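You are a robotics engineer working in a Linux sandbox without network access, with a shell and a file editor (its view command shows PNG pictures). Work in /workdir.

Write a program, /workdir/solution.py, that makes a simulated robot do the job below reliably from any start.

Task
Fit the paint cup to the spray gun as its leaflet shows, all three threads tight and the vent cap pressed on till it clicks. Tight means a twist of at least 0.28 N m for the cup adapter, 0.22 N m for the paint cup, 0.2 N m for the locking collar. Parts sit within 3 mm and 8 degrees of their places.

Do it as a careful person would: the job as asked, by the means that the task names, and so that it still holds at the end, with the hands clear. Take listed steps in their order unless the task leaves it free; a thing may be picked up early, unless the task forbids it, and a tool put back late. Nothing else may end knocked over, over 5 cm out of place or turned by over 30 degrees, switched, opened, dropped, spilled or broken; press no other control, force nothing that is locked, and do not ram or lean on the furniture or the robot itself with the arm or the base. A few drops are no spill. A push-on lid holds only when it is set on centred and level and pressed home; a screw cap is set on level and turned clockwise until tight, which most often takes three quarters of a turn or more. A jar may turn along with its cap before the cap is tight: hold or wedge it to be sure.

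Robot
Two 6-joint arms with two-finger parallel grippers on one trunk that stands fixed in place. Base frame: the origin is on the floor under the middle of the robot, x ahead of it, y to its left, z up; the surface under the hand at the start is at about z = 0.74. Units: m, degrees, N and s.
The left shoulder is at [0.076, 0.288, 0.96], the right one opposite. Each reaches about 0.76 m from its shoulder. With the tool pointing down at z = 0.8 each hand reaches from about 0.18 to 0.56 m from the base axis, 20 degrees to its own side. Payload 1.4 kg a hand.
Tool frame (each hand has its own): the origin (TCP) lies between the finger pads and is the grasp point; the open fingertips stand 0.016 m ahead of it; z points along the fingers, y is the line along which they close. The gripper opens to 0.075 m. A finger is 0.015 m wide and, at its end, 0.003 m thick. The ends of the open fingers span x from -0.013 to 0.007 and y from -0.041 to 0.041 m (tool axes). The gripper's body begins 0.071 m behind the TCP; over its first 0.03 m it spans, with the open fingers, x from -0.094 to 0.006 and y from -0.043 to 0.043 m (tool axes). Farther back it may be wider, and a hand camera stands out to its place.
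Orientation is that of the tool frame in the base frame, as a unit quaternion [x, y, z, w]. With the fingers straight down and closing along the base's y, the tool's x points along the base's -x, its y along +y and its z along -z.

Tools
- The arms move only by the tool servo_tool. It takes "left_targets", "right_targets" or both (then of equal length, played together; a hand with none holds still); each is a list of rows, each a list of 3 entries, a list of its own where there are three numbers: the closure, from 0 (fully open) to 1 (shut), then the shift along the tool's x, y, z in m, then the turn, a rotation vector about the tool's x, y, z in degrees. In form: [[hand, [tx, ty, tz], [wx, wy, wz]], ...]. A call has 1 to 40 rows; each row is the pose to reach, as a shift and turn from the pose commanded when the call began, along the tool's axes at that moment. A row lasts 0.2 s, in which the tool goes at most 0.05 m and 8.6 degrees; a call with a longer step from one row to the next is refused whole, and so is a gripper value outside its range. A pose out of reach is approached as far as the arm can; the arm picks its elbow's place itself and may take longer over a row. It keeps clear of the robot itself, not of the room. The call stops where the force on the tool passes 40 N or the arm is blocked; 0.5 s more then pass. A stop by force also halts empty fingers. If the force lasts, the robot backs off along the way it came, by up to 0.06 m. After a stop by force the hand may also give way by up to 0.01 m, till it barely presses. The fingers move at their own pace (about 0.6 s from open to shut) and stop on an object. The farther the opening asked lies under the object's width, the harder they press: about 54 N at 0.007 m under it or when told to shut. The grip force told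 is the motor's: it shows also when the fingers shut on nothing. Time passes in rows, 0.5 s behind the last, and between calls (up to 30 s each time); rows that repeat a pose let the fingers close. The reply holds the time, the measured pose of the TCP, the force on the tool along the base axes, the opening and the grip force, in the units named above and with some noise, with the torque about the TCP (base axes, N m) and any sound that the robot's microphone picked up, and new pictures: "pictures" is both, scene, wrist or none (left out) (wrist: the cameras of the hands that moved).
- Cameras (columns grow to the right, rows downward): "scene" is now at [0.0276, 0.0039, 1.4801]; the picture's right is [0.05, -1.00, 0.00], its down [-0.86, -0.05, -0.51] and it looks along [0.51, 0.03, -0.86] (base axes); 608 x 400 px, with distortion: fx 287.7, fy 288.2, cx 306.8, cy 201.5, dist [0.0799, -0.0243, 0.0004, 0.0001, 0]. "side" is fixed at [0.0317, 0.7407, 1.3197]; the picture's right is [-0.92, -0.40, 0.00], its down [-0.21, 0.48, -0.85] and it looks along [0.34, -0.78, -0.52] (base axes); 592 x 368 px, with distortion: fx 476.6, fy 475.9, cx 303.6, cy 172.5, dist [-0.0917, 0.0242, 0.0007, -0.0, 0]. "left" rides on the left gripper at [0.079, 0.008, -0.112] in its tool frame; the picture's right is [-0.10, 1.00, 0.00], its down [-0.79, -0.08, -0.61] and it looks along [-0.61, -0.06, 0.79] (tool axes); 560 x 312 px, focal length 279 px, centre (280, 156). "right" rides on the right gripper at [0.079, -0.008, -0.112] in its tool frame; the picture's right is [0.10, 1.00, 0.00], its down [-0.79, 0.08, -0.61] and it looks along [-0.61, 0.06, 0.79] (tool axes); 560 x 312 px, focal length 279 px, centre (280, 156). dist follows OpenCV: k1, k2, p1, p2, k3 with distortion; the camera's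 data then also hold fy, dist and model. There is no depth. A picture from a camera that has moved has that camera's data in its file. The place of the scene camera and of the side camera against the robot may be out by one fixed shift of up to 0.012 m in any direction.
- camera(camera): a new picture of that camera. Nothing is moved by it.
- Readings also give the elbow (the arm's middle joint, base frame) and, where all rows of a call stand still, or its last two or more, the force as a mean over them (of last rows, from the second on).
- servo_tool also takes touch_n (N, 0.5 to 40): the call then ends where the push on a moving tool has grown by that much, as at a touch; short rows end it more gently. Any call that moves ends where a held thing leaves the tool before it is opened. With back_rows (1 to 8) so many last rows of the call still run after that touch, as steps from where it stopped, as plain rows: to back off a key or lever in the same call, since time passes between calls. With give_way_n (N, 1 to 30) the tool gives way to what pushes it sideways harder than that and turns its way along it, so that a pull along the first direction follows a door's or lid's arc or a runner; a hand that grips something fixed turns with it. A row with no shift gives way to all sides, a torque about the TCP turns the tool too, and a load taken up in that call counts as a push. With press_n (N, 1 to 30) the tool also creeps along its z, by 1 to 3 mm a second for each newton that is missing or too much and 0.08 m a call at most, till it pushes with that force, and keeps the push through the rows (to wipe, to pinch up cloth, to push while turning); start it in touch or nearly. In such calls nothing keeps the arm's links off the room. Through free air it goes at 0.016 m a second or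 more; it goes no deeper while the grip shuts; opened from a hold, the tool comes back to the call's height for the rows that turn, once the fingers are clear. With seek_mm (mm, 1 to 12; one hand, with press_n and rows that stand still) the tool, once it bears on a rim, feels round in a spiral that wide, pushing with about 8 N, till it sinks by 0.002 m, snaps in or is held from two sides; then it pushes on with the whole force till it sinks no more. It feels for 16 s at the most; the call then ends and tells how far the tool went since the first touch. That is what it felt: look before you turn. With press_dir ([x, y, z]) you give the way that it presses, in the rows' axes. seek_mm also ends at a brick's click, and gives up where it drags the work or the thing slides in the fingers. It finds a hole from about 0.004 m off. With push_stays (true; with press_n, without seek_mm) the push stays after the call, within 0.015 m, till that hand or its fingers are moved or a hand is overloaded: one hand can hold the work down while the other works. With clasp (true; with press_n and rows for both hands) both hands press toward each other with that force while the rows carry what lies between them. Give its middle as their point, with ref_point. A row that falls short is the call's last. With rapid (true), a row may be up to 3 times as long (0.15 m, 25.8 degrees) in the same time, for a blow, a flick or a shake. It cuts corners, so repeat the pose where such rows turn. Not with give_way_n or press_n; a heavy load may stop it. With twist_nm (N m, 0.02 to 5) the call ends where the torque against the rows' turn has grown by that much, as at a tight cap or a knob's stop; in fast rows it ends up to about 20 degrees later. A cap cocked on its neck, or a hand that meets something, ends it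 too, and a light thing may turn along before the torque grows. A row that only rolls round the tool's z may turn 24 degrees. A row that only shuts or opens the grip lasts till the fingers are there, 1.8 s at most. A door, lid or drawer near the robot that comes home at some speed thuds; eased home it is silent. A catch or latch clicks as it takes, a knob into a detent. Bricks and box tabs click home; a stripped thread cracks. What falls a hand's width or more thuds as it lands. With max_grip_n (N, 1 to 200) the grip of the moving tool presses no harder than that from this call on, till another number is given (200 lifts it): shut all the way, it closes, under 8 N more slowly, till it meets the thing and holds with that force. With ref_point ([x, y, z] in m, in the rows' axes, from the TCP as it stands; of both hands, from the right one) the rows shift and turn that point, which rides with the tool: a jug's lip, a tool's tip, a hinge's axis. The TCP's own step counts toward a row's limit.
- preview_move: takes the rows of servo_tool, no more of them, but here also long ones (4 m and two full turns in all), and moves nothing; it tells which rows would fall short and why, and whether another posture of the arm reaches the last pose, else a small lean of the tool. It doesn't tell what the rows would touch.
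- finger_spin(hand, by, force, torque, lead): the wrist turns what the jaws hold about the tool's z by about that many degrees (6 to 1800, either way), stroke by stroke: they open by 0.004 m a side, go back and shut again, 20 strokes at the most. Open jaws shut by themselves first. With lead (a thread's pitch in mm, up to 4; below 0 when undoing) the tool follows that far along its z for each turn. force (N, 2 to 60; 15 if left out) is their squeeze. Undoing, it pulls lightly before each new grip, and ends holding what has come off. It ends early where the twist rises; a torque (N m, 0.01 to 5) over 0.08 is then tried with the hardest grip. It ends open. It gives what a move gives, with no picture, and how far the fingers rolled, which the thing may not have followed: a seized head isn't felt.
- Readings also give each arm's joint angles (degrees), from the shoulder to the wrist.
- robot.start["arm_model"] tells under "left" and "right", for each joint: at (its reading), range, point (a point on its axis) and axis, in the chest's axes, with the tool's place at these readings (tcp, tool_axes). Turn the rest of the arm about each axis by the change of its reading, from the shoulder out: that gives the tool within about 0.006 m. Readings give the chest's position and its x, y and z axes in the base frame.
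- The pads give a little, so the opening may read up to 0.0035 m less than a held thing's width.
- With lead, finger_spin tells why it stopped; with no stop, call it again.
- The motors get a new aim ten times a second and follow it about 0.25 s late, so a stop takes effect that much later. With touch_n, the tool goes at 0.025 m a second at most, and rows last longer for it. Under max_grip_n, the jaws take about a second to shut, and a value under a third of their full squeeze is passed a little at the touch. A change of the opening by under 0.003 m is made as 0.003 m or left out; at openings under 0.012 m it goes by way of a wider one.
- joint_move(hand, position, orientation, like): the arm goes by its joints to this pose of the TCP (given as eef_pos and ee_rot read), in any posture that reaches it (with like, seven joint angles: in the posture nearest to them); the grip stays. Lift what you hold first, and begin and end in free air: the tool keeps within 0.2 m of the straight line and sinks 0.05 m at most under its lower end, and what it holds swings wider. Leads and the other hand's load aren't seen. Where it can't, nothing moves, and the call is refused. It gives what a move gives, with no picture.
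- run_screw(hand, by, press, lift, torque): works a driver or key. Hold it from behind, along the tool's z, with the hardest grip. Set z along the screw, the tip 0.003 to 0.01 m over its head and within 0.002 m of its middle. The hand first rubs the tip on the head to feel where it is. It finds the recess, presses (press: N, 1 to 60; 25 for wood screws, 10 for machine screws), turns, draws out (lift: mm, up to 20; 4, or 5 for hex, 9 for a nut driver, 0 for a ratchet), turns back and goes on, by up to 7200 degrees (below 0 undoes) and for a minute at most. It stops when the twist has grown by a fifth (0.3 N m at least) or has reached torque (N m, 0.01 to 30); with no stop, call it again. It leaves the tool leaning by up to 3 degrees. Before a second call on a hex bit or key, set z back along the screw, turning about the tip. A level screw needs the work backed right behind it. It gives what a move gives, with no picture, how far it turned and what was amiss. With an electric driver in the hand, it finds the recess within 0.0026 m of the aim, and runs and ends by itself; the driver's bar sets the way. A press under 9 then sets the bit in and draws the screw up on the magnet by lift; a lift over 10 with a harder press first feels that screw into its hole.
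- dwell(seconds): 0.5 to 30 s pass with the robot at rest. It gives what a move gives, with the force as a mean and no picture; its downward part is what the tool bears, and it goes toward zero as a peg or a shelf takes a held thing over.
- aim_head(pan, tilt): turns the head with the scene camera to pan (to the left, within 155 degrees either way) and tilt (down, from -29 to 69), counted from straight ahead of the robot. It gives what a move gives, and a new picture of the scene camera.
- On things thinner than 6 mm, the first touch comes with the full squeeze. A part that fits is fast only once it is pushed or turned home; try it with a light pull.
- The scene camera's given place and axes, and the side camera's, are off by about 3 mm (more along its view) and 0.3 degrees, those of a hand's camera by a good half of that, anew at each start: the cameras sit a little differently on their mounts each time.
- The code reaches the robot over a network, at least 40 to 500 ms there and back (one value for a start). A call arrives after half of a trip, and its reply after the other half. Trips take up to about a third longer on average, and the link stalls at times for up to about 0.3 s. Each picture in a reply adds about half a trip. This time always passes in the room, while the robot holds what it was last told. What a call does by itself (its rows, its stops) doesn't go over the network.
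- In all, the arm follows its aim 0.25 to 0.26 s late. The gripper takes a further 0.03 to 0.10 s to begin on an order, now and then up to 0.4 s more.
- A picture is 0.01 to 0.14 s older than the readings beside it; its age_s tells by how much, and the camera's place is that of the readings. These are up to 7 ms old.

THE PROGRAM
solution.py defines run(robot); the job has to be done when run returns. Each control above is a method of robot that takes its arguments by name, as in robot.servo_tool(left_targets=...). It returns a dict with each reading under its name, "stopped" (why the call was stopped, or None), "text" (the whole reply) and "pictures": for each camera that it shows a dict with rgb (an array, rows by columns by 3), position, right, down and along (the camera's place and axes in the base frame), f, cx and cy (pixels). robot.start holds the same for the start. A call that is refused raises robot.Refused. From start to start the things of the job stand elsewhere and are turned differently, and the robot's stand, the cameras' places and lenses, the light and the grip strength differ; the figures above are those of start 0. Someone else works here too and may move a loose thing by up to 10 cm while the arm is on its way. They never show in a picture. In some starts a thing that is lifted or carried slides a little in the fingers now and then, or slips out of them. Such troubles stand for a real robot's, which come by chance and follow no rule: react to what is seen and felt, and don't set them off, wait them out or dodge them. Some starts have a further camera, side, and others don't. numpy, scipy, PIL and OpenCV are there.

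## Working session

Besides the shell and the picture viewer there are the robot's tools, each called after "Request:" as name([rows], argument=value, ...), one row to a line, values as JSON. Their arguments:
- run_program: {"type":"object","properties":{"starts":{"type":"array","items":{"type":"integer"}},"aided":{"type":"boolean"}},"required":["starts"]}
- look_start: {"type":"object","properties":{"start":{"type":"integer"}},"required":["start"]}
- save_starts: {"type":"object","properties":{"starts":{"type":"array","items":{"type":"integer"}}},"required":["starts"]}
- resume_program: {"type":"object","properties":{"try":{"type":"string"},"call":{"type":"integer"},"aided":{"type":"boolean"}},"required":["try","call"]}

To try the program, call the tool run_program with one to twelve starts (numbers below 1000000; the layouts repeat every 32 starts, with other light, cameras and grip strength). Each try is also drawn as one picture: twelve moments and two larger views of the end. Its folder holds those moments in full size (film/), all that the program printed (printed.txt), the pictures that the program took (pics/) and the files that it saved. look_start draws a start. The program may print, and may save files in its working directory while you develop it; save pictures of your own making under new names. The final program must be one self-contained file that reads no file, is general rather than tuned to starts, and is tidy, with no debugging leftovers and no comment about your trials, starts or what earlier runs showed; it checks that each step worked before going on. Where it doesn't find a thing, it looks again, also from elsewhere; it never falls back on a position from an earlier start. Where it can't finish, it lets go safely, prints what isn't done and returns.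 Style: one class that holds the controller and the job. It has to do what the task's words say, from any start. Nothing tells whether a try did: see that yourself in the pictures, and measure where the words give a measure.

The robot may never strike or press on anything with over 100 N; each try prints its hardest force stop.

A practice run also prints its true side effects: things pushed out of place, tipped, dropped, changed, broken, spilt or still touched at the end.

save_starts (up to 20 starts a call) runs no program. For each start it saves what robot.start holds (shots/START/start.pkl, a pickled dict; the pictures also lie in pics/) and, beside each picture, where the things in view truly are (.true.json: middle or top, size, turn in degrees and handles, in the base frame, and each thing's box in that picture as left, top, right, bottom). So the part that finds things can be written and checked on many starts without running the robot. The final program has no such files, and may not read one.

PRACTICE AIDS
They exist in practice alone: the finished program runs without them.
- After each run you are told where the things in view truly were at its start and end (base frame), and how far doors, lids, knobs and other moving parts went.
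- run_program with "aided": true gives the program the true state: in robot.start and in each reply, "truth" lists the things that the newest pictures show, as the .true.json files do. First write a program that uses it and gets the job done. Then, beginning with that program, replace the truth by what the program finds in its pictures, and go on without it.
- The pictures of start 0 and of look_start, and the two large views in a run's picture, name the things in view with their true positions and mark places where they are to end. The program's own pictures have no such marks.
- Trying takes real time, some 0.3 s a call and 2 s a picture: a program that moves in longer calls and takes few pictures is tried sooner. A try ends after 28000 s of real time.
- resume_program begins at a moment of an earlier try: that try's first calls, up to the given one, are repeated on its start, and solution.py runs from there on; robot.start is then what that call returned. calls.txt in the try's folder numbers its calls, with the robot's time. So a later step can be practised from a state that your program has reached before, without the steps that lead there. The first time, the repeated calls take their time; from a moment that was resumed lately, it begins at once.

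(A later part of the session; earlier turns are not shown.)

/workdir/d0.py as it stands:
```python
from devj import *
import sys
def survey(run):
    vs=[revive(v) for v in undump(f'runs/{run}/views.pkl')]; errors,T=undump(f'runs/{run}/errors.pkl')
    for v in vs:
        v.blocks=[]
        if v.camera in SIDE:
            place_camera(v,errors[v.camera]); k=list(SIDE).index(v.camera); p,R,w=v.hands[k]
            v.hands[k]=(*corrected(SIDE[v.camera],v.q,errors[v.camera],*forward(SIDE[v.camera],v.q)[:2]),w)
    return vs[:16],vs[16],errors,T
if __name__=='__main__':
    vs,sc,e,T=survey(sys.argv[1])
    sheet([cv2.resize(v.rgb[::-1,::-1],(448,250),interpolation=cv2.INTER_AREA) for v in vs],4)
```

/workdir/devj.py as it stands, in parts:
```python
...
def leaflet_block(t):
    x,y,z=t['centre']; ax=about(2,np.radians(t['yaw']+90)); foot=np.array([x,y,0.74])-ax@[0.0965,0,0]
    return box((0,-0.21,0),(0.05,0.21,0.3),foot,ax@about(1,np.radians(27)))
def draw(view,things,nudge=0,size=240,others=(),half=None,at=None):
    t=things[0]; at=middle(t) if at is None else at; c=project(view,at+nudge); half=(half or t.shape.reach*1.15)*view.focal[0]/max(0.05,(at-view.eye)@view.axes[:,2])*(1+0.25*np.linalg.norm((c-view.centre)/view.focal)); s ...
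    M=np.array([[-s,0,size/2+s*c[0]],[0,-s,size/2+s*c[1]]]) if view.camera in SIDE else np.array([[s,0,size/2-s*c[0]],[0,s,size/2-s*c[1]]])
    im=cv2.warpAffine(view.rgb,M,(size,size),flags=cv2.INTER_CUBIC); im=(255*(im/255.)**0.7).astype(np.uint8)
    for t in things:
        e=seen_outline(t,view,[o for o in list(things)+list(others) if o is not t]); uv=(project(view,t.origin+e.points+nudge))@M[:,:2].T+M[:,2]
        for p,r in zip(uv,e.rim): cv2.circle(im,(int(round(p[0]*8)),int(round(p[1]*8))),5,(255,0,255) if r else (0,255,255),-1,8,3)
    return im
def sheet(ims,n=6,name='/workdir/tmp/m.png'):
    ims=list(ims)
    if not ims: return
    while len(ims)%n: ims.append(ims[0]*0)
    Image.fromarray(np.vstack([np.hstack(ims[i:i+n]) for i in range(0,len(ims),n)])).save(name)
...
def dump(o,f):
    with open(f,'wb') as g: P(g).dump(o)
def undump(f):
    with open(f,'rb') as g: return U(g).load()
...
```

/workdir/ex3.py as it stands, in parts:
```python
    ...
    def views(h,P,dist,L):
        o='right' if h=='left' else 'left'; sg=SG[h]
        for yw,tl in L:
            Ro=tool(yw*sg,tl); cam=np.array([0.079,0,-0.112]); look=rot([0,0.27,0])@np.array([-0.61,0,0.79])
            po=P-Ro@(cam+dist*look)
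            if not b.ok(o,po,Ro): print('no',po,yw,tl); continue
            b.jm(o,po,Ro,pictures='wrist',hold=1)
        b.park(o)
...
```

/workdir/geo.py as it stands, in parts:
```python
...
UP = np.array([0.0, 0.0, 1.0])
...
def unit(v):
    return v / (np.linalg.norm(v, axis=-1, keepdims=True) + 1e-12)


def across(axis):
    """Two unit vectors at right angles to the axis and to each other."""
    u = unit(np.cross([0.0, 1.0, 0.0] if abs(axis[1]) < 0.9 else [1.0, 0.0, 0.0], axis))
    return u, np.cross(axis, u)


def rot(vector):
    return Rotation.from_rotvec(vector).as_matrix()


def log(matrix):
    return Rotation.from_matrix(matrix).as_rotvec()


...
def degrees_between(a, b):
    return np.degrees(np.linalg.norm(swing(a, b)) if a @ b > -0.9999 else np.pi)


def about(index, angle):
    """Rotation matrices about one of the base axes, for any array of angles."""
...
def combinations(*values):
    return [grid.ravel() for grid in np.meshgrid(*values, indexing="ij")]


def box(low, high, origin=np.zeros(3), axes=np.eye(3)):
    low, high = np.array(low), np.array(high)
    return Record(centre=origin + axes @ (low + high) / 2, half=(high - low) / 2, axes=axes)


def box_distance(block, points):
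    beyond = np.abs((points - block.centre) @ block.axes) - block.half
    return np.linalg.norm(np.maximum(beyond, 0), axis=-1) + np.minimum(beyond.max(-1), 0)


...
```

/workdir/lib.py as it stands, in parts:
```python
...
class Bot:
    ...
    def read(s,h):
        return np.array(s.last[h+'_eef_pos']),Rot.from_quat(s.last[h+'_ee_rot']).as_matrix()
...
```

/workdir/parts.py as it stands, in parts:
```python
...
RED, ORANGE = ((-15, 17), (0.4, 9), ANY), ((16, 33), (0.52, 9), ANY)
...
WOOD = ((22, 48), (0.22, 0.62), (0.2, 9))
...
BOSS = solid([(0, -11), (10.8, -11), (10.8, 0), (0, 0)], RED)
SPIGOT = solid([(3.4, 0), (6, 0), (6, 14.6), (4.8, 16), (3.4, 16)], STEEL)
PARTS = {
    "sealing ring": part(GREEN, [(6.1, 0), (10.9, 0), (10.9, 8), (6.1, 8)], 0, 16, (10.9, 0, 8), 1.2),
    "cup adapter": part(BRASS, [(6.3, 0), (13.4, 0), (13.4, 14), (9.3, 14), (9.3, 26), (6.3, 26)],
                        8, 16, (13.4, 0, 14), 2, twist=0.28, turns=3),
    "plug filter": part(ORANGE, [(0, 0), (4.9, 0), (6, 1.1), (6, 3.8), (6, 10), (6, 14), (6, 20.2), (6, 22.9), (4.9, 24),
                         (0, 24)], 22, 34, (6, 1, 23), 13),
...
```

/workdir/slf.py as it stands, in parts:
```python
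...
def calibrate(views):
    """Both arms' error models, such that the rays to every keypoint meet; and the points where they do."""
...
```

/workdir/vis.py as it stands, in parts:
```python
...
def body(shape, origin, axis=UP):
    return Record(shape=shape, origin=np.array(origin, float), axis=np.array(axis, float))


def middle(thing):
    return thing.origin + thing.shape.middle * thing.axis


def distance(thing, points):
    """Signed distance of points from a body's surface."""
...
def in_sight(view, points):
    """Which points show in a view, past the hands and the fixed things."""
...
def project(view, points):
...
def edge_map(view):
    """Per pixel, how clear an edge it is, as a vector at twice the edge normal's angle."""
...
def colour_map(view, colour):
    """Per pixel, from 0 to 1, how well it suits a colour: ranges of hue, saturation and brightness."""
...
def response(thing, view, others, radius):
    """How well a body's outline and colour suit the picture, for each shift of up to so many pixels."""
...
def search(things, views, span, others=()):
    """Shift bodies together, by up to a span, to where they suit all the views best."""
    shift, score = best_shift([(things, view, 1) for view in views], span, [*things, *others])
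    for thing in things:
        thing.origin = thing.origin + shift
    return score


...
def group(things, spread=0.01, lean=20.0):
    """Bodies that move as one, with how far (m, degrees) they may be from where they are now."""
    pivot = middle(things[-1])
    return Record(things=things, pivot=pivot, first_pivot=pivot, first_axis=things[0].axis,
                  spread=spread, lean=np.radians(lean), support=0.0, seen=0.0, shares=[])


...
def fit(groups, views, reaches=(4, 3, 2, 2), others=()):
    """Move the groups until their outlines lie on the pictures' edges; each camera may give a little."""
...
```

View /workdir/tmp/m.png

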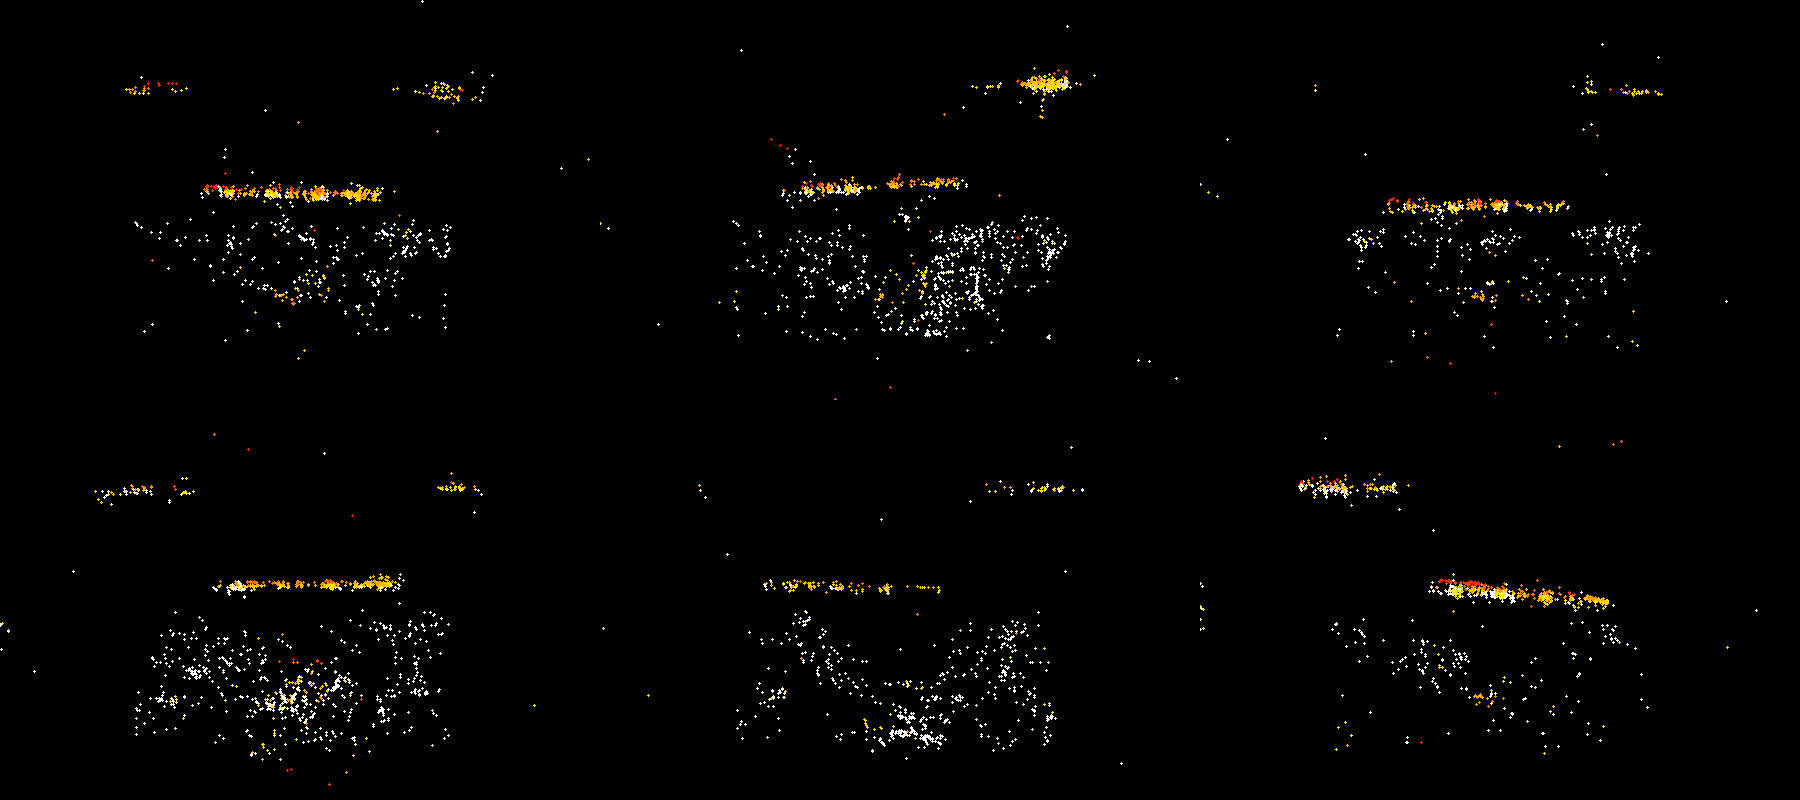

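```bash
cd /workdir && cat > det.py <<'EOF'
from parts import *
from slf import *

# ---------------------------------------------------------------- finding things on the table
TABLE_HEIGHT, BOARD_THICKNESS, INLET_OVER_BOARD = 0.74, 0.009, 0.114
BOARD_LOW, BOARD_HIGH = np.array([-0.15, -0.349]), np.array([0.11, 0.351])
GRID_X, GRID_Y = np.arange(0.1, 0.85, 0.004), np.arange(-0.6, 0.66, 0.004)


def table_grid(height):
    return np.column_stack(combinations(GRID_X, GRID_Y, [height]))


def votes(views, points, layer, sights=None):
    """The mean, over the views that show them, of a picture layer's values at points."""
    total, weight = np.zeros(len(points)), np.full(len(points), 0.7)
    for view, seen in zip(views, sights or [in_sight(view, points) for view in views]):
        column, row = np.clip(np.round(project(view, points[seen])), 0, np.array(view.rgb.shape[1::-1]) - 1).astype(int).T
        nearness = 0.3 / np.maximum(np.linalg.norm(points[seen] - view.eye, axis=1), 0.2)
        total[seen] += nearness * layer(view)[row, column]
        weight[seen] += nearness
    return total / weight


def peaks(points, scores, radius, count):
    """The best separate spots of a map over the table's grid."""
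    scores = cv2.GaussianBlur(scores.reshape(len(GRID_X), -1), (0, 0), 0.5 * radius / 0.004).ravel()
    found = []
    while len(found) < count and scores.max() > 0:
        found.append(points[scores.argmax()])
        scores[np.linalg.norm(points - found[-1], axis=1) < 1.5 * radius + 0.006] = 0
    return found


def best_views(thing, views, count):
    """The views that show most of a body, and from nearest."""
    around = middle(thing) + 0.7 * thing.shape.reach * np.r_[np.eye(3), -np.eye(3)[:2]]
    worth = np.array([in_sight(view, around).mean() ** 2 / np.linalg.norm(view.eye - around[0]) for view in views])
    return [views[i] for i in np.argsort(-worth)[:count] if worth[i] > 0.4]


def find_inlet(views):
    """The gun's inlet, near the middle of its red body, and how well the pictures bear it out."""
    points, found = table_grid(TABLE_HEIGHT + 0.1), []
    centre = peaks(points, votes(views, points, lambda view: colour_map(view, RED)), 0.04, 1)[0]
    for x, y in zip(*combinations([-0.02, 0, 0.02], [-0.03, -0.01, 0.01, 0.03])):
        things = [body(shape, centre + [x, y, 0.023]) for shape in (BOSS, SPIGOT)]
        near = best_views(things[1], views, 6)
        found.append((search(things, near, 0.016) if len(near) > 1 else 0.0, things, near))
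    _, things, near = max(found, key=lambda one: one[0])
    seen = group(things, 0.003, 0.3)
    fit([seen], near)
    return things[0], seen.support


def find_heading(views, inlet):
    """How the board is turned about the inlet: wood shows inside its rim and not outside."""
    share, headings = np.linspace(0, 1, 30)[:, None], np.radians(np.arange(-180, 180, 0.4))
    corners, contrast = np.array([[0, 0], [0, 1], [1, 1], [1, 0]]), 0
    rim = np.vstack([a + share * (b - a) for a, b in zip(corners, np.roll(corners, 1, axis=0))])
    for margin in (0.002, -0.002, 0.006, -0.006):
        flat = BOARD_LOW + margin + rim * (BOARD_HIGH - BOARD_LOW - 2 * margin)
        points = inlet.origin + np.c_[flat, np.full(len(flat), -INLET_OVER_BOARD)] @ about(2, -headings)
        wood = votes(views, points.reshape(-1, 3), lambda view: colour_map(view, WOOD))
        contrast = contrast + np.sign(margin) * wood.reshape(len(headings), -1).mean(1)
    return headings[contrast.argmax()]


def find_leaflet(points, foot):
    """A slab for the leaflet that leans behind the board, from the keypoints on it."""
    x, y, z = (points - foot).T
    points = points[(x > 0.12) & (x < 0.36) & (np.abs(y) < 0.4) & (z > 0.01) & (z < 0.3)] - foot
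    terms, plane = np.c_[np.ones(len(points)), points[:, 1:]], np.array([0.14, 0.0, 0.5])
    ends = np.array([-0.4, 0.4])
    if len(points) > 25:
        plane[0] += np.median(points[:, 0] - terms @ plane)
        for scale in np.geomspace(0.02, 0.003, 8):
            weight = 1 / (1 + ((points[:, 0] - terms @ plane) / scale) ** 2)
            plane = np.linalg.lstsq(terms * weight[:, None], points[:, 0] * weight, rcond=None)[0]
        ends = np.percentile(points[weight > 0.3, 1], [98, 2]) + [-0.42, 0.42]
    normal, sideways = unit(np.r_[1, -plane[1:]]), unit(np.array([plane[1], 1, 0]))
    return box((0, ends[0], -0.02), (0.05, ends[1], 0.3), foot + [plane[0], 0, 0],
               np.c_[normal, sideways, np.cross(normal, sideways)])


def rim_points(thing):
    """Points round a body's outer corners."""
    corners = thing.shape.corners[(thing.shape.normals[:, 0] > -0.5) & (thing.shape.corners[:, 0] > 0)]
    index, angle = combinations(np.arange(len(corners)), np.linspace(0, 2 * np.pi, 12, endpoint=False))
    local = np.c_[corners[index, :1] * np.c_[np.cos(angle), np.sin(angle)], corners[index, 1]]
    return thing.origin + local @ np.array([*across(thing.axis), thing.axis])


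def height_over_ground(thing, board):
    """How far a body is over the board or, beside that, over the table."""
    local = (rim_points(thing) - board.centre) @ board.axes
    beside = (np.abs(local[:, :2]) > board.half[:2] - 0.001).any(1)
    return (local[:, 2] - board.half[2] + BOARD_THICKNESS * beside).min()


def resting(shape, place, axis, board):
    """A body that rests on the board or the table with its middle over a place."""
    thing = body(shape, place - shape.middle * axis, axis)
    thing.origin[2] -= height_over_ground(thing, board)
    return thing


def cone(axis, degrees, count):
    u, v = across(axis)
    return [rot(np.radians(degrees) * (np.cos(a) * u + np.sin(a) * v)) @ axis
            for a in np.linspace(0, 2 * np.pi, count, endpoint=False)]


def try_axes(shape, place, axes, views, span, board, others):
    """Bodies near a place with each of these axes, the one that suits the views best first."""
    found = []
    for axis in axes:
        thing = resting(shape, place, axis, board)
        thing.score = search([thing], views, span, others) - 10 * max(0, abs(height_over_ground(thing, board)) - 0.004)
        found.append(thing)
    return sorted(found, key=lambda thing: -thing.score)


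def settle_on(thing, views, board, others):
    """Refine a roughly placed body, and rate how well it suits the views."""
    for degrees in (20, 10):
        near = try_axes(thing.shape, middle(thing), cone(thing.axis, degrees, 6), views, 0.006, board, others)[0]
        thing = near if near.score > thing.score else thing
    fit([group([thing], 0.003, 8)], views, (3, 2, 2, 1.5), others)
    thing.score = rating(thing, views, others) - 10 * max(0, abs(height_over_ground(thing, board)) - 0.002)
    return thing


def rating(thing, views, others):
    found = [response(thing, view, others, 1) for view in views]
    return sum(one[0].max() for one in found) / (sum(one[1] for one in found) + 10)


def find_part(shape, views, spots, board, others):
    """The best pose of a part at any of these spots, standing, leaning, lying or upside down; or None."""
    found = []
    for spot in spots:
        near = best_views(body(shape, spot - shape.middle * UP), views, 5)
        if len(near) > 1:
            axes = [UP, -UP, *cone(UP, 25, 4), *cone(UP, 90, 10), *cone(UP, 135, 4)]
            tried = try_axes(shape, spot, axes, near, 0.007 + 0.4 * shape.reach, board, others)
            found += [(thing, near) for thing in tried[:3]]
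    found = sorted(found, key=lambda one: -one[0].score)[:3]
    return max((settle_on(thing, near, board, others) for thing, near in found), key=lambda thing: thing.score, default=None)


def tinted_edges(view, colour):
    """Per pixel, how much of a colour lies next to a clear edge."""
    return colour_map(view, colour) * cv2.dilate(np.linalg.norm(edge_map(view), axis=2), np.ones((5, 5))) ** 2
EOF
cat > d2.py <<'EOF'
from det import *
from d0 import *
def room(vs,pts):
    inlet,sup=find_inlet(vs); heading=find_heading(vs,inlet); foot=inlet.origin-INLET_OVER_BOARD*UP; axes=about(2,heading)
    board=box((*BOARD_LOW,-0.05),(*BOARD_HIGH,0),foot,axes)
    blocks=[board,box((-0.019,-0.083,0),(0.019,0.051,0.106),foot,axes),box((-0.042,-0.095,0),(0.042,0.06,0.008),foot,axes),find_leaflet(pts,foot)]
    return inlet,sup,heading,blocks
if __name__=='__main__':
  for n in range(100,112):
    run=f'020_start{n}'; vs,sc,e,T=survey(run); pts=calibrate(vs)[1]; g=np.array(T['spray gun']['centre']); t=time.time()
    inlet,sup,heading,blocks=room(vs,pts); dump((inlet,blocks),f'runs/{run}/room.pkl'); L=blocks[-1]; lt=T['spray gun leaflet']; lb=leaflet_block(lt)
    foot=lambda b:b.centre-b.axes@(b.half*[1,0,0])-b.axes[:,2]*((b.centre-b.axes@(b.half*[1,0,0]))[2]-0.74)/b.axes[2,2]
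    print(n,(inlet.origin-g)*1000,'%.2f'%sup,'head %.1f'%np.degrees(heading),'leaf',(foot(L)-foot(lb))*1000,'half %.3f'%L.half[1],'lean %.1f'%np.degrees(np.arcsin(-L.axes[2,0])),'yaw %.1f'%(np.degrees(np.arctan2(L.axes[1,0],L.axes[0,0]))-90-lt['yaw']),'%.1fs'%(time.time()-t))
EOF
python3 d2.py
```

```text
100 [-1.3 17.  44.1] 0.55 head 0.0 leaf [-1.9  7.2  0. ] half 0.234 lean 29.6 yaw -0.2 3.5s
101 [-2.6 16.3 42.3] 0.59 head 0.4 leaf [ -0.9 -10.5   0. ] half 0.251 lean 30.8 yaw 0.3 3.7s
102 [-3.  15.6 42.8] 0.57 head 0.4 leaf [-5.3  0.3  0. ] half 0.231 lean 31.1 yaw 0.5 3.4s
103 [-1.9 17.3 41.1] 0.45 head 0.4 leaf [-0.4 -5.5  0. ] half 0.239 lean 30.2 yaw 0.8 3.2s
104 [-3.1 18.  42.8] 0.59 head 0.0 leaf [-6.   5.8  0. ] half 0.229 lean 31.0 yaw 0.6 3.3s
105 [-2.9 17.8 42.7] 0.56 head 0.4 leaf [-4.2  6.4  0. ] half 0.236 lean 30.7 yaw -0.9 3.6s
106 [-2.3 18.1 42.9] 0.47 head 0.4 leaf [ -4.4 -10.2   0. ] half 0.244 lean 30.4 yaw 0.2 3.5s
107 [-3.3 17.6 41.4] 0.57 head 0.0 leaf [-4.5 -5.7  0. ] half 0.246 lean 30.8 yaw 0.5 3.5s
108 [-2.  17.4 41.2] 0.61 head 0.0 leaf [-6.2 16.9  0. ] half 0.242 lean 31.2 yaw 0.0 3.8s
109 [-4.  15.6 43.9] 0.51 head 0.0 leaf [ -5.4 -12.    0. ] half 0.245 lean 31.0 yaw -0.5 3.4s
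110 [-1.5 19.5 44.4] 0.51 head 0.4 leaf [-4.1 -1.8  0. ] half 0.235 lean 30.9 yaw 0.3 3.5s
111 [-3.2 16.6 43.7] 0.50 head 0.4 leaf [-3.2 -9.1  0. ] half 0.249 lean 30.3 yaw 0.0 3.2s
```

```bash
cd /workdir && cat > d3.py <<'EOF'
from det import *
from d0 import *
def spots_for(shape,vs,table,count=3):
    pts=table_grid(table+0.007+0.8*shape.middle)
    return peaks(pts,votes(vs,pts,lambda v:tinted_edges(v,shape.colour)),shape.radius,count)
if __name__=='__main__':
  ims=[]
  for n in map(int,sys.argv[1:]):
    run=glob.glob(f'runs/*_start{n}')[-1][5:] if 0 else f'020_start{n}'; vs,sc,e,T=survey(run); inlet,blocks=undump(f'runs/{run}/room.pkl'); g=np.array(T['spray gun']['centre']); off=inlet.origin-g-[0,0.017,0.046]
    for v in vs: v.blocks=blocks
    table=inlet.origin[2]-0.123; out=[]; t0=time.time()
    for k,kit in PARTS.items():
        sp=spots_for(kit.shape,vs,table,5); c=np.array(T[k]['centre'])+off
        d=[np.linalg.norm((s-c)[:2])*1000 for s in sp]; i=int(np.argmin(d)); out.append(f'{k.split()[-1][:5]} {i}:{d[i]:.0f}')
    print(n,' | '.join(out),'%.1fs'%(time.time()-t0))
EOF
python3 d3.py 100 101 102 103 104 105 & python3 d3.py 106 107 108 109 110 111; wait
```

```text
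100 ring 0:2 | adapt 3:3 | filte 0:7 | cup 3:292 | liner 1:269 | strai 0:7 | lid 0:1 | colla 0:13 | cap 0:3 5.0s
101 ring 0:2 | adapt 2:3 | filte 1:6 | cup 2:31 | liner 0:258 | strai 0:8 | lid 0:3 | colla 1:10 | cap 0:3 4.9s
102 ring 0:2 | adapt 0:4 | filte 0:2 | cup 1:234 | liner 3:187 | strai 0:9 | lid 0:5 | colla 0:77 | cap 0:5 4.7s
103 ring 1:7 | adapt 2:2 | filte 0:2 | cup 1:64 | liner 1:232 | strai 0:17 | lid 0:2 | colla 0:8 | cap 0:2 4.6s
104 ring 1:4 | adapt 2:3 | filte 0:4 | cup 1:260 | liner 0:322 | strai 0:6 | lid 0:3 | colla 2:15 | cap 0:5 4.6s
105 ring 0:6 | adapt 0:4 | filte 4:20 | cup 1:213 | liner 4:210 | strai 0:4 | lid 0:4 | colla 0:19 | cap 0:1 4.6s
106 ring 0:1 | adapt 0:0 | filte 0:3 | cup 1:363 | liner 3:85 | strai 0:12 | lid 0:3 | colla 3:6 | cap 0:3 5.0s
107 ring 0:2 | adapt 4:2 | filte 0:1 | cup 1:191 | liner 3:41 | strai 0:11 | lid 0:13 | colla 1:8 | cap 0:3 4.8s
108 ring 0:2 | adapt 3:11 | filte 0:1 | cup 3:216 | liner 4:63 | strai 0:5 | lid 0:3 | colla 2:7 | cap 0:5 4.8s
109 ring 0:2 | adapt 3:2 | filte 0:1 | cup 2:595 | liner 4:327 | strai 0:6 | lid 0:0 | colla 2:13 | cap 0:4 4.8s
110 ring 2:4 | adapt 0:1 | filte 4:3 | cup 3:389 | liner 2:119 | strai 0:15 | lid 0:2 | colla 1:8 | cap 0:4 4.8s
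111 ring 0:4 | adapt 2:5 | filte 0:4 | cup 2:74 | liner 2:284 | strai 0:13 | lid 0:3 | colla 0:7 | cap 0:6 4.8s
```

```bash
cd /workdir && cat > d4.py <<'EOF'
from det import *
from d0 import *
def busy(view):
    if 'busy' not in view.maps:
        grey=np.log(cv2.GaussianBlur(view.image.mean(2),(0,0),1.0)+15)
        view.maps['busy']=np.clip((cv2.dilate(grey,np.ones((11,11)))-cv2.erode(grey,np.ones((11,11)))-0.06)/0.15,0,1)
    return view.maps['busy']
def layer(v,colour):
    return np.log(0.05+cv2.dilate(cv2.blur(colour_map(v,colour)*busy(v),(3,3)),np.ones((3,3))))-np.log(0.05)
ims=[]
for n in (101,103,107):
    run=f'020_start{n}'; vs,sc,e,T=survey(run); inlet,blocks=undump(f'runs/{run}/room.pkl'); g=np.array(T['spray gun']['centre']); off=inlet.origin-g-[0,0.017,0.046]
    for v in vs: v.blocks=blocks
    table=inlet.origin[2]-0.123
    for k in ('paint cup','cup liner','locking collar','cup adapter'):
        sh=PARTS[k].shape; pts=table_grid(table+0.007+0.8*sh.middle); m=votes(vs,pts,lambda v:layer(v,sh.colour)).reshape(len(GRID_X),-1)
        im=cv2.resize(np.dstack([np.clip(m*85,0,255).astype(np.uint8)]*3)[::-1,::-1],None,fx=1.4,fy=1.4); c=np.array(T[k]['centre'])+off
        cv2.circle(im,(int((GRID_Y[-1]-c[1])/0.004*1.4),int((GRID_X[-1]-c[0])/0.004*1.4)),16,(255,0,0),1); ims.append(im)
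sheet(ims,4)
EOF
python3 d4.py
```

```text
(no output)
```

View /workdir/tmp/m.png

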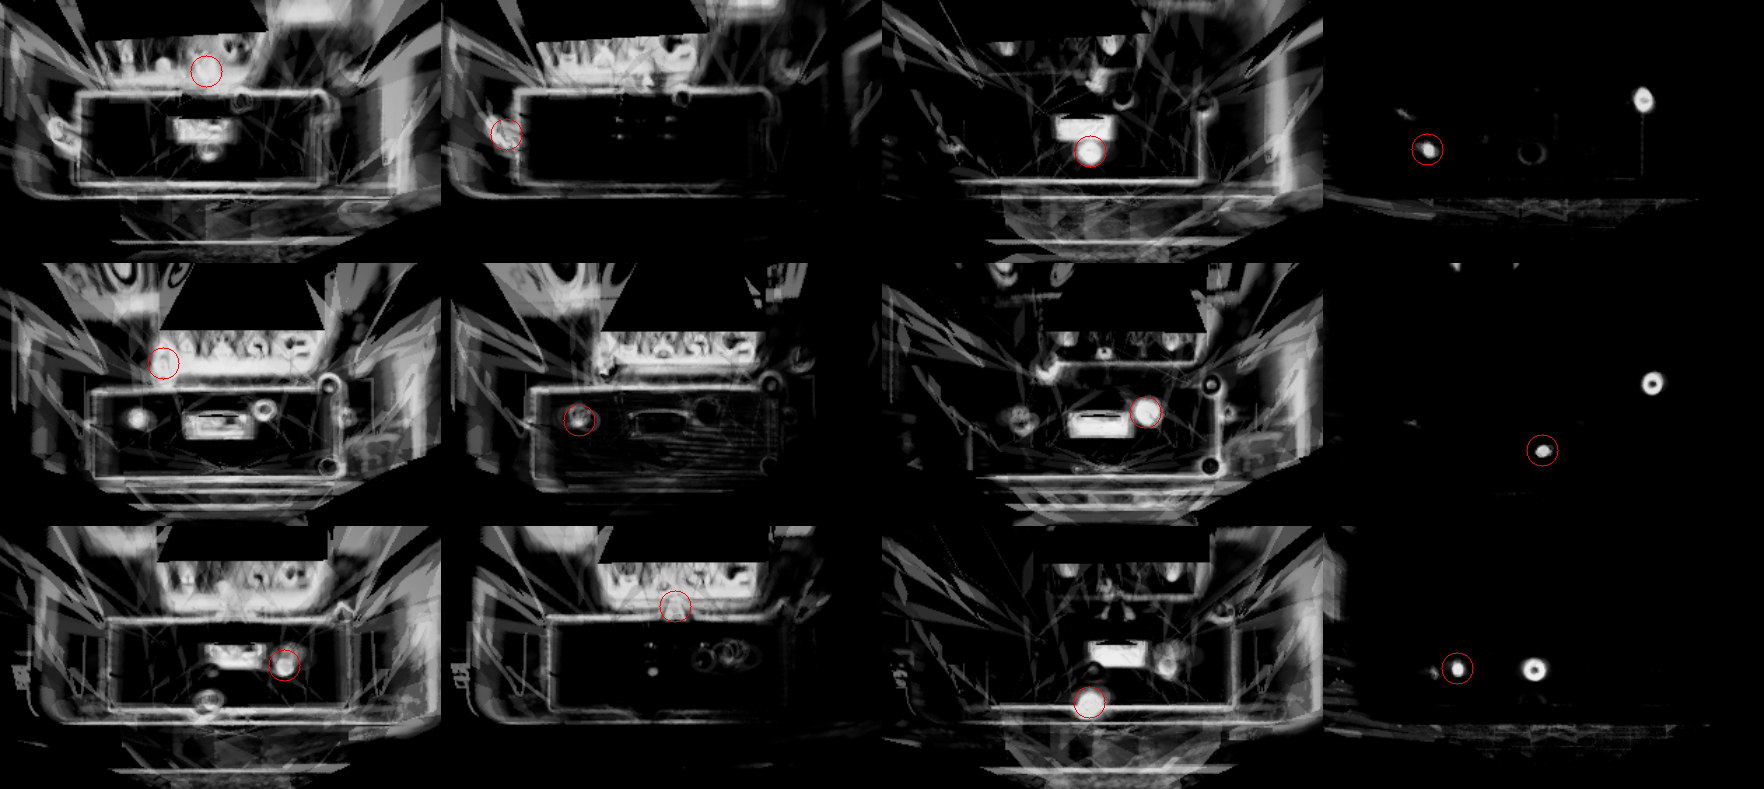

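```bash
cd /workdir && python3 - <<'EOF'
s=open('det.py').read()
a=s.index('def find_part(')
s=s[:a]+'''def tinted(view, colour):
    """Per pixel, how much of a colour shows there on something that is not a plain surface."""
    if "busy" not in view.maps:
        grey, patch = np.log(cv2.GaussianBlur(view.image.mean(2), (0, 0), 1.0) + 15), np.ones((11, 11))
        view.maps["busy"] = np.clip((cv2.dilate(grey, patch) - cv2.erode(grey, patch) - 0.06) / 0.15, 0, 1)
    return np.log1p(20 * cv2.dilate(cv2.blur(colour_map(view, colour) * view.maps["busy"], (3, 3)), np.ones((3, 3))))


def likely_spots(shape, views, blocks, others):
    """Free places on the table, those with most of a part's colour first."""
    board = blocks[0]
    points = table_grid(board.centre[2] + board.half[2] + 0.8 * shape.middle)
    beside = (np.abs((points - board.centre) @ board.axes) - board.half)[:, :2].max(1)
    room = np.minimum.reduce([box_distance(block, points * [1, 1, 0] + (points[0, 2] - 0.8 * shape.middle + 0.004) * UP)
                              for block in blocks[1:]] + [distance(other, points) for other in others])
    free = (beside < 0.14) & (room > 0.6 * min(shape.radius, shape.middle))
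    scores = np.zeros(len(points))
    scores[free] = votes(views, points[free], lambda view: tinted(view, shape.colour)) * (1 - 4 * np.maximum(beside[free], 0))
    return peaks(points, scores, shape.radius, 40)


def find_part(shape, views, blocks, others, log=None):
    """The best pose found for a part, standing, leaning, lying or upside down; or None."""
    best, axes = None, [UP, -UP, *cone(UP, 25, 4), *cone(UP, 90, 10)]
    for spot in likely_spots(shape, views, blocks, others):
        near = best_views(body(shape, spot - shape.middle * UP), views, 5)
        if len(near) < 2:
            continue
        tried = try_axes(shape, spot, axes, near[:3], 0.007 + 0.4 * shape.reach, blocks[0], others)
        found = max((settle_on(thing, near, blocks[0], others) for thing in tried[:2]), key=lambda thing: thing.score)
        log.append((spot, tried[0].score, found))
        if len(log) > 11: break
    return best
'''
open('det.py','w').write(s)
EOF
cat > d5.py <<'EOF'
from det import *
from d0 import *
for n in map(int,sys.argv[1:]):
    run=f'020_start{n}'; vs,sc,e,T=survey(run); inlet,blocks=undump(f'runs/{run}/room.pkl'); g=np.array(T['spray gun']['centre']); off=inlet.origin-g-[0,0.017,0.046]
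    for v in vs: v.blocks=blocks
    t0=time.time(); res={}
    for k,kit in PARTS.items():
        L=[]; find_part(kit.shape,vs,blocks,[],L); c=np.array(T[k]['centre'])+off; res[k]=L
        ok=[i for i,l in enumerate(L) if np.linalg.norm(middle(l[2])-c)<0.008]; bad=[i for i,l in enumerate(L) if np.linalg.norm(middle(l[2])-c)>0.03]
        i=max(ok,key=lambda i:L[i][2].score,default=None); b=max(bad,key=lambda i:L[i][2].score)
        print(n,k[-7:],'--' if i is None else f'#{i} {L[i][1]:.2f} {L[i][2].score:.2f} e{np.linalg.norm(middle(L[i][2])-c)*1000:.1f} tilt {degrees_between(L[i][2].axis,UP):.0f}/{T[k]["tilt"]}','| false %.2f %.2f'%(max(L[j][1] for j in bad),L[b][2].score))
    print('%.0fs'%(time.time()-t0),flush=True)
EOF
OMP_NUM_THREADS=1 python3 d5.py 101 105 > tmp/a.txt & OMP_NUM_THREADS=1 python3 d5.py 103 107 > tmp/b.txt; wait; paste tmp/a.txt tmp/b.txt
```

```text
101 ng ring #0 0.82 0.82 e1.6 tilt 1/0 | false 0.06 0.23	103 ng ring #0 0.74 0.74 e4.4 tilt 178/0 | false 0.20 0.31
101 adapter #2 0.72 0.73 e2.0 tilt 1/0 | false 0.27 0.44	103 adapter #2 0.67 0.67 e2.2 tilt 0/0 | false 0.30 0.35
101  filter #0 0.35 0.49 e3.4 tilt 176/0 | false 0.25 0.37	103  filter #0 0.48 0.48 e4.7 tilt 2/0 | false 0.27 0.41
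101 int cup -- | false 0.23 0.26	103 int cup #9 0.23 0.35 e2.4 tilt 84/90 | false 0.27 0.27
101 p liner #7 0.28 0.55 e2.6 tilt 17/17 | false 0.21 0.27	103 p liner #9 0.59 0.59 e3.4 tilt 1/0 | false 0.20 0.30
101 trainer #0 0.80 0.80 e1.0 tilt 21/21 | false 0.11 0.32	103 trainer #0 0.92 0.92 e0.4 tilt 0/0 | false 0.24 0.37
101 cup lid #0 0.73 0.73 e2.2 tilt 1/0 | false 0.10 0.23	103 cup lid #0 0.67 0.67 e3.3 tilt 0/0 | false 0.07 0.13
101  collar #0 0.72 0.72 e1.4 tilt 1/0 | false 0.13 0.29	103  collar #0 0.76 0.76 e2.3 tilt 1/0 | false 0.20 0.32
101 ent cap #7 0.21 0.71 e1.0 tilt 1/0 | false 0.12 0.25	103 ent cap #0 0.61 0.95 e2.0 tilt 179/180 | false 0.11 0.17
65s	67s
105 ng ring #0 0.44 0.77 e2.2 tilt 177/0 | false 0.09 0.27	107 ng ring #0 0.84 0.84 e1.4 tilt 1/0 | false 0.16 0.16
105 adapter #0 0.72 0.72 e3.5 tilt 0/0 | false 0.29 0.45	107 adapter #0 0.75 0.75 e1.7 tilt 1/0 | false 0.24 0.32
105  filter #7 0.20 0.34 e1.0 tilt 81/90 | false 0.27 0.39	107  filter #0 0.72 0.72 e1.5 tilt 1/0 | false 0.25 0.37
105 int cup #9 0.68 0.68 e0.7 tilt 1/0 | false 0.29 0.29	107 int cup #3 0.69 0.69 e0.5 tilt 1/0 | false 0.23 0.28
105 p liner #4 0.68 0.68 e0.7 tilt 1/0 | false 0.19 0.22	107 p liner #0 0.49 0.49 e3.7 tilt 24/21 | false 0.19 0.40
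105 trainer #0 0.74 0.74 e2.1 tilt 24/23 | false 0.10 0.21	107 trainer #0 0.77 0.77 e0.6 tilt 0/0 | false 0.09 0.18
105 cup lid #0 0.75 0.75 e1.7 tilt 1/0 | false 0.09 0.12	107 cup lid #0 0.61 0.62 e3.5 tilt 24/23 | false 0.09 0.23
105  collar #0 0.84 0.84 e2.9 tilt 1/0 | false 0.26 0.36	107  collar #0 0.80 0.80 e1.3 tilt 1/0 | false 0.26 0.28
105 ent cap #4 0.24 0.87 e2.3 tilt 1/0 | false 0.10 0.28	107 ent cap #0 0.54 0.79 e1.6 tilt 4/0 | false 0.15 0.27
70s	69s
```

```bash
cd /workdir && cat > d6.py <<'EOF'
from det import *
from d0 import *
ims=[]
for n,k in ((101,'paint cup'),(103,'paint cup'),(105,'plug filter'),(107,'cup liner')):
    run=f'020_start{n}'; vs,sc,e,T=survey(run); inlet,blocks=undump(f'runs/{run}/room.pkl'); g=np.array(T['spray gun']['centre']); off=inlet.origin-g-[0,0.017,0.046]
    for v in vs: v.blocks=blocks
    sh=PARTS[k].shape; c=np.array(T[k]['centre'])+off; near=best_views(body(sh,c-sh.middle*UP),vs,6)
    tried=try_axes(sh,c,[UP,*cone(UP,25,6),*cone(UP,70,24),*cone(UP,90,24),*cone(UP,110,24)],near,0.008,blocks[0],[])
    b=settle_on(tried[0],near,blocks[0],[]); print(n,k,[round(t.score,2) for t in tried[:6]],'%.2f'%b.score,(middle(b)-c)*1000,degrees_between(b.axis,UP),height_over_ground(b,blocks[0])*1000,T[k])
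    row=[draw(v,[b],half=b.shape.reach*1.4,size=280) for v in near]; ims+=row+[row[0]*0]*(6-len(row))
sheet(ims,6)
EOF
python3 d6.py
```

```text
101 paint cup [np.float64(0.5), np.float64(0.23), np.float64(0.22), np.float64(0.21), np.float64(0.21), np.float64(0.21)] 0.50 [-0.4 -0.6 -3.2] 70.35056668202736 -3.335740798025665 {'name': 'paint cup', 'centre': [0.647, 0.068, 0.767], 'size': [0.052, 0.052, 0.062], 'yaw': -147.0, 'tilt': 70, 'foot_top_z': [0.727, 0.807]}
103 paint cup [np.float64(0.27), np.float64(0.27), np.float64(0.22), np.float64(0.22), np.float64(0.21), np.float64(0.21)] 0.49 [-3.2  0.1 -1.9] 90.86244531217477 -3.055802645031124 {'name': 'paint cup', 'centre': [0.562, 0.188, 0.765], 'size': [0.052, 0.052, 0.062], 'yaw': -98.0, 'tilt': 90, 'foot_top_z': [0.734, 0.796]}
105 plug filter [np.float64(0.24), np.float64(0.24), np.float64(0.23), np.float64(0.23), np.float64(0.21), np.float64(0.21)] 0.38 [-0.8 -0.3 -0.6] 89.4183058741828 -0.6907321297822001 {'name': 'plug filter', 'centre': [0.523, 0.124, 0.746], 'size': [0.012, 0.012, 0.024], 'yaw': 111.0, 'tilt': 90, 'foot_top_z': [0.738, 0.754]}
107 cup liner [np.float64(0.27), np.float64(0.25), np.float64(0.23), np.float64(0.22), np.float64(0.22), np.float64(0.22)] 0.51 [-2.  -0.4 -1.6] 21.378481662683168 -2.107120823172092 {'name': 'cup liner', 'centre': [0.62, -0.015, 0.768], 'size': [0.052, 0.051, 0.045], 'yaw': 138.0, 'tilt': 21, 'foot_top_z': [0.734, 0.802]}
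```

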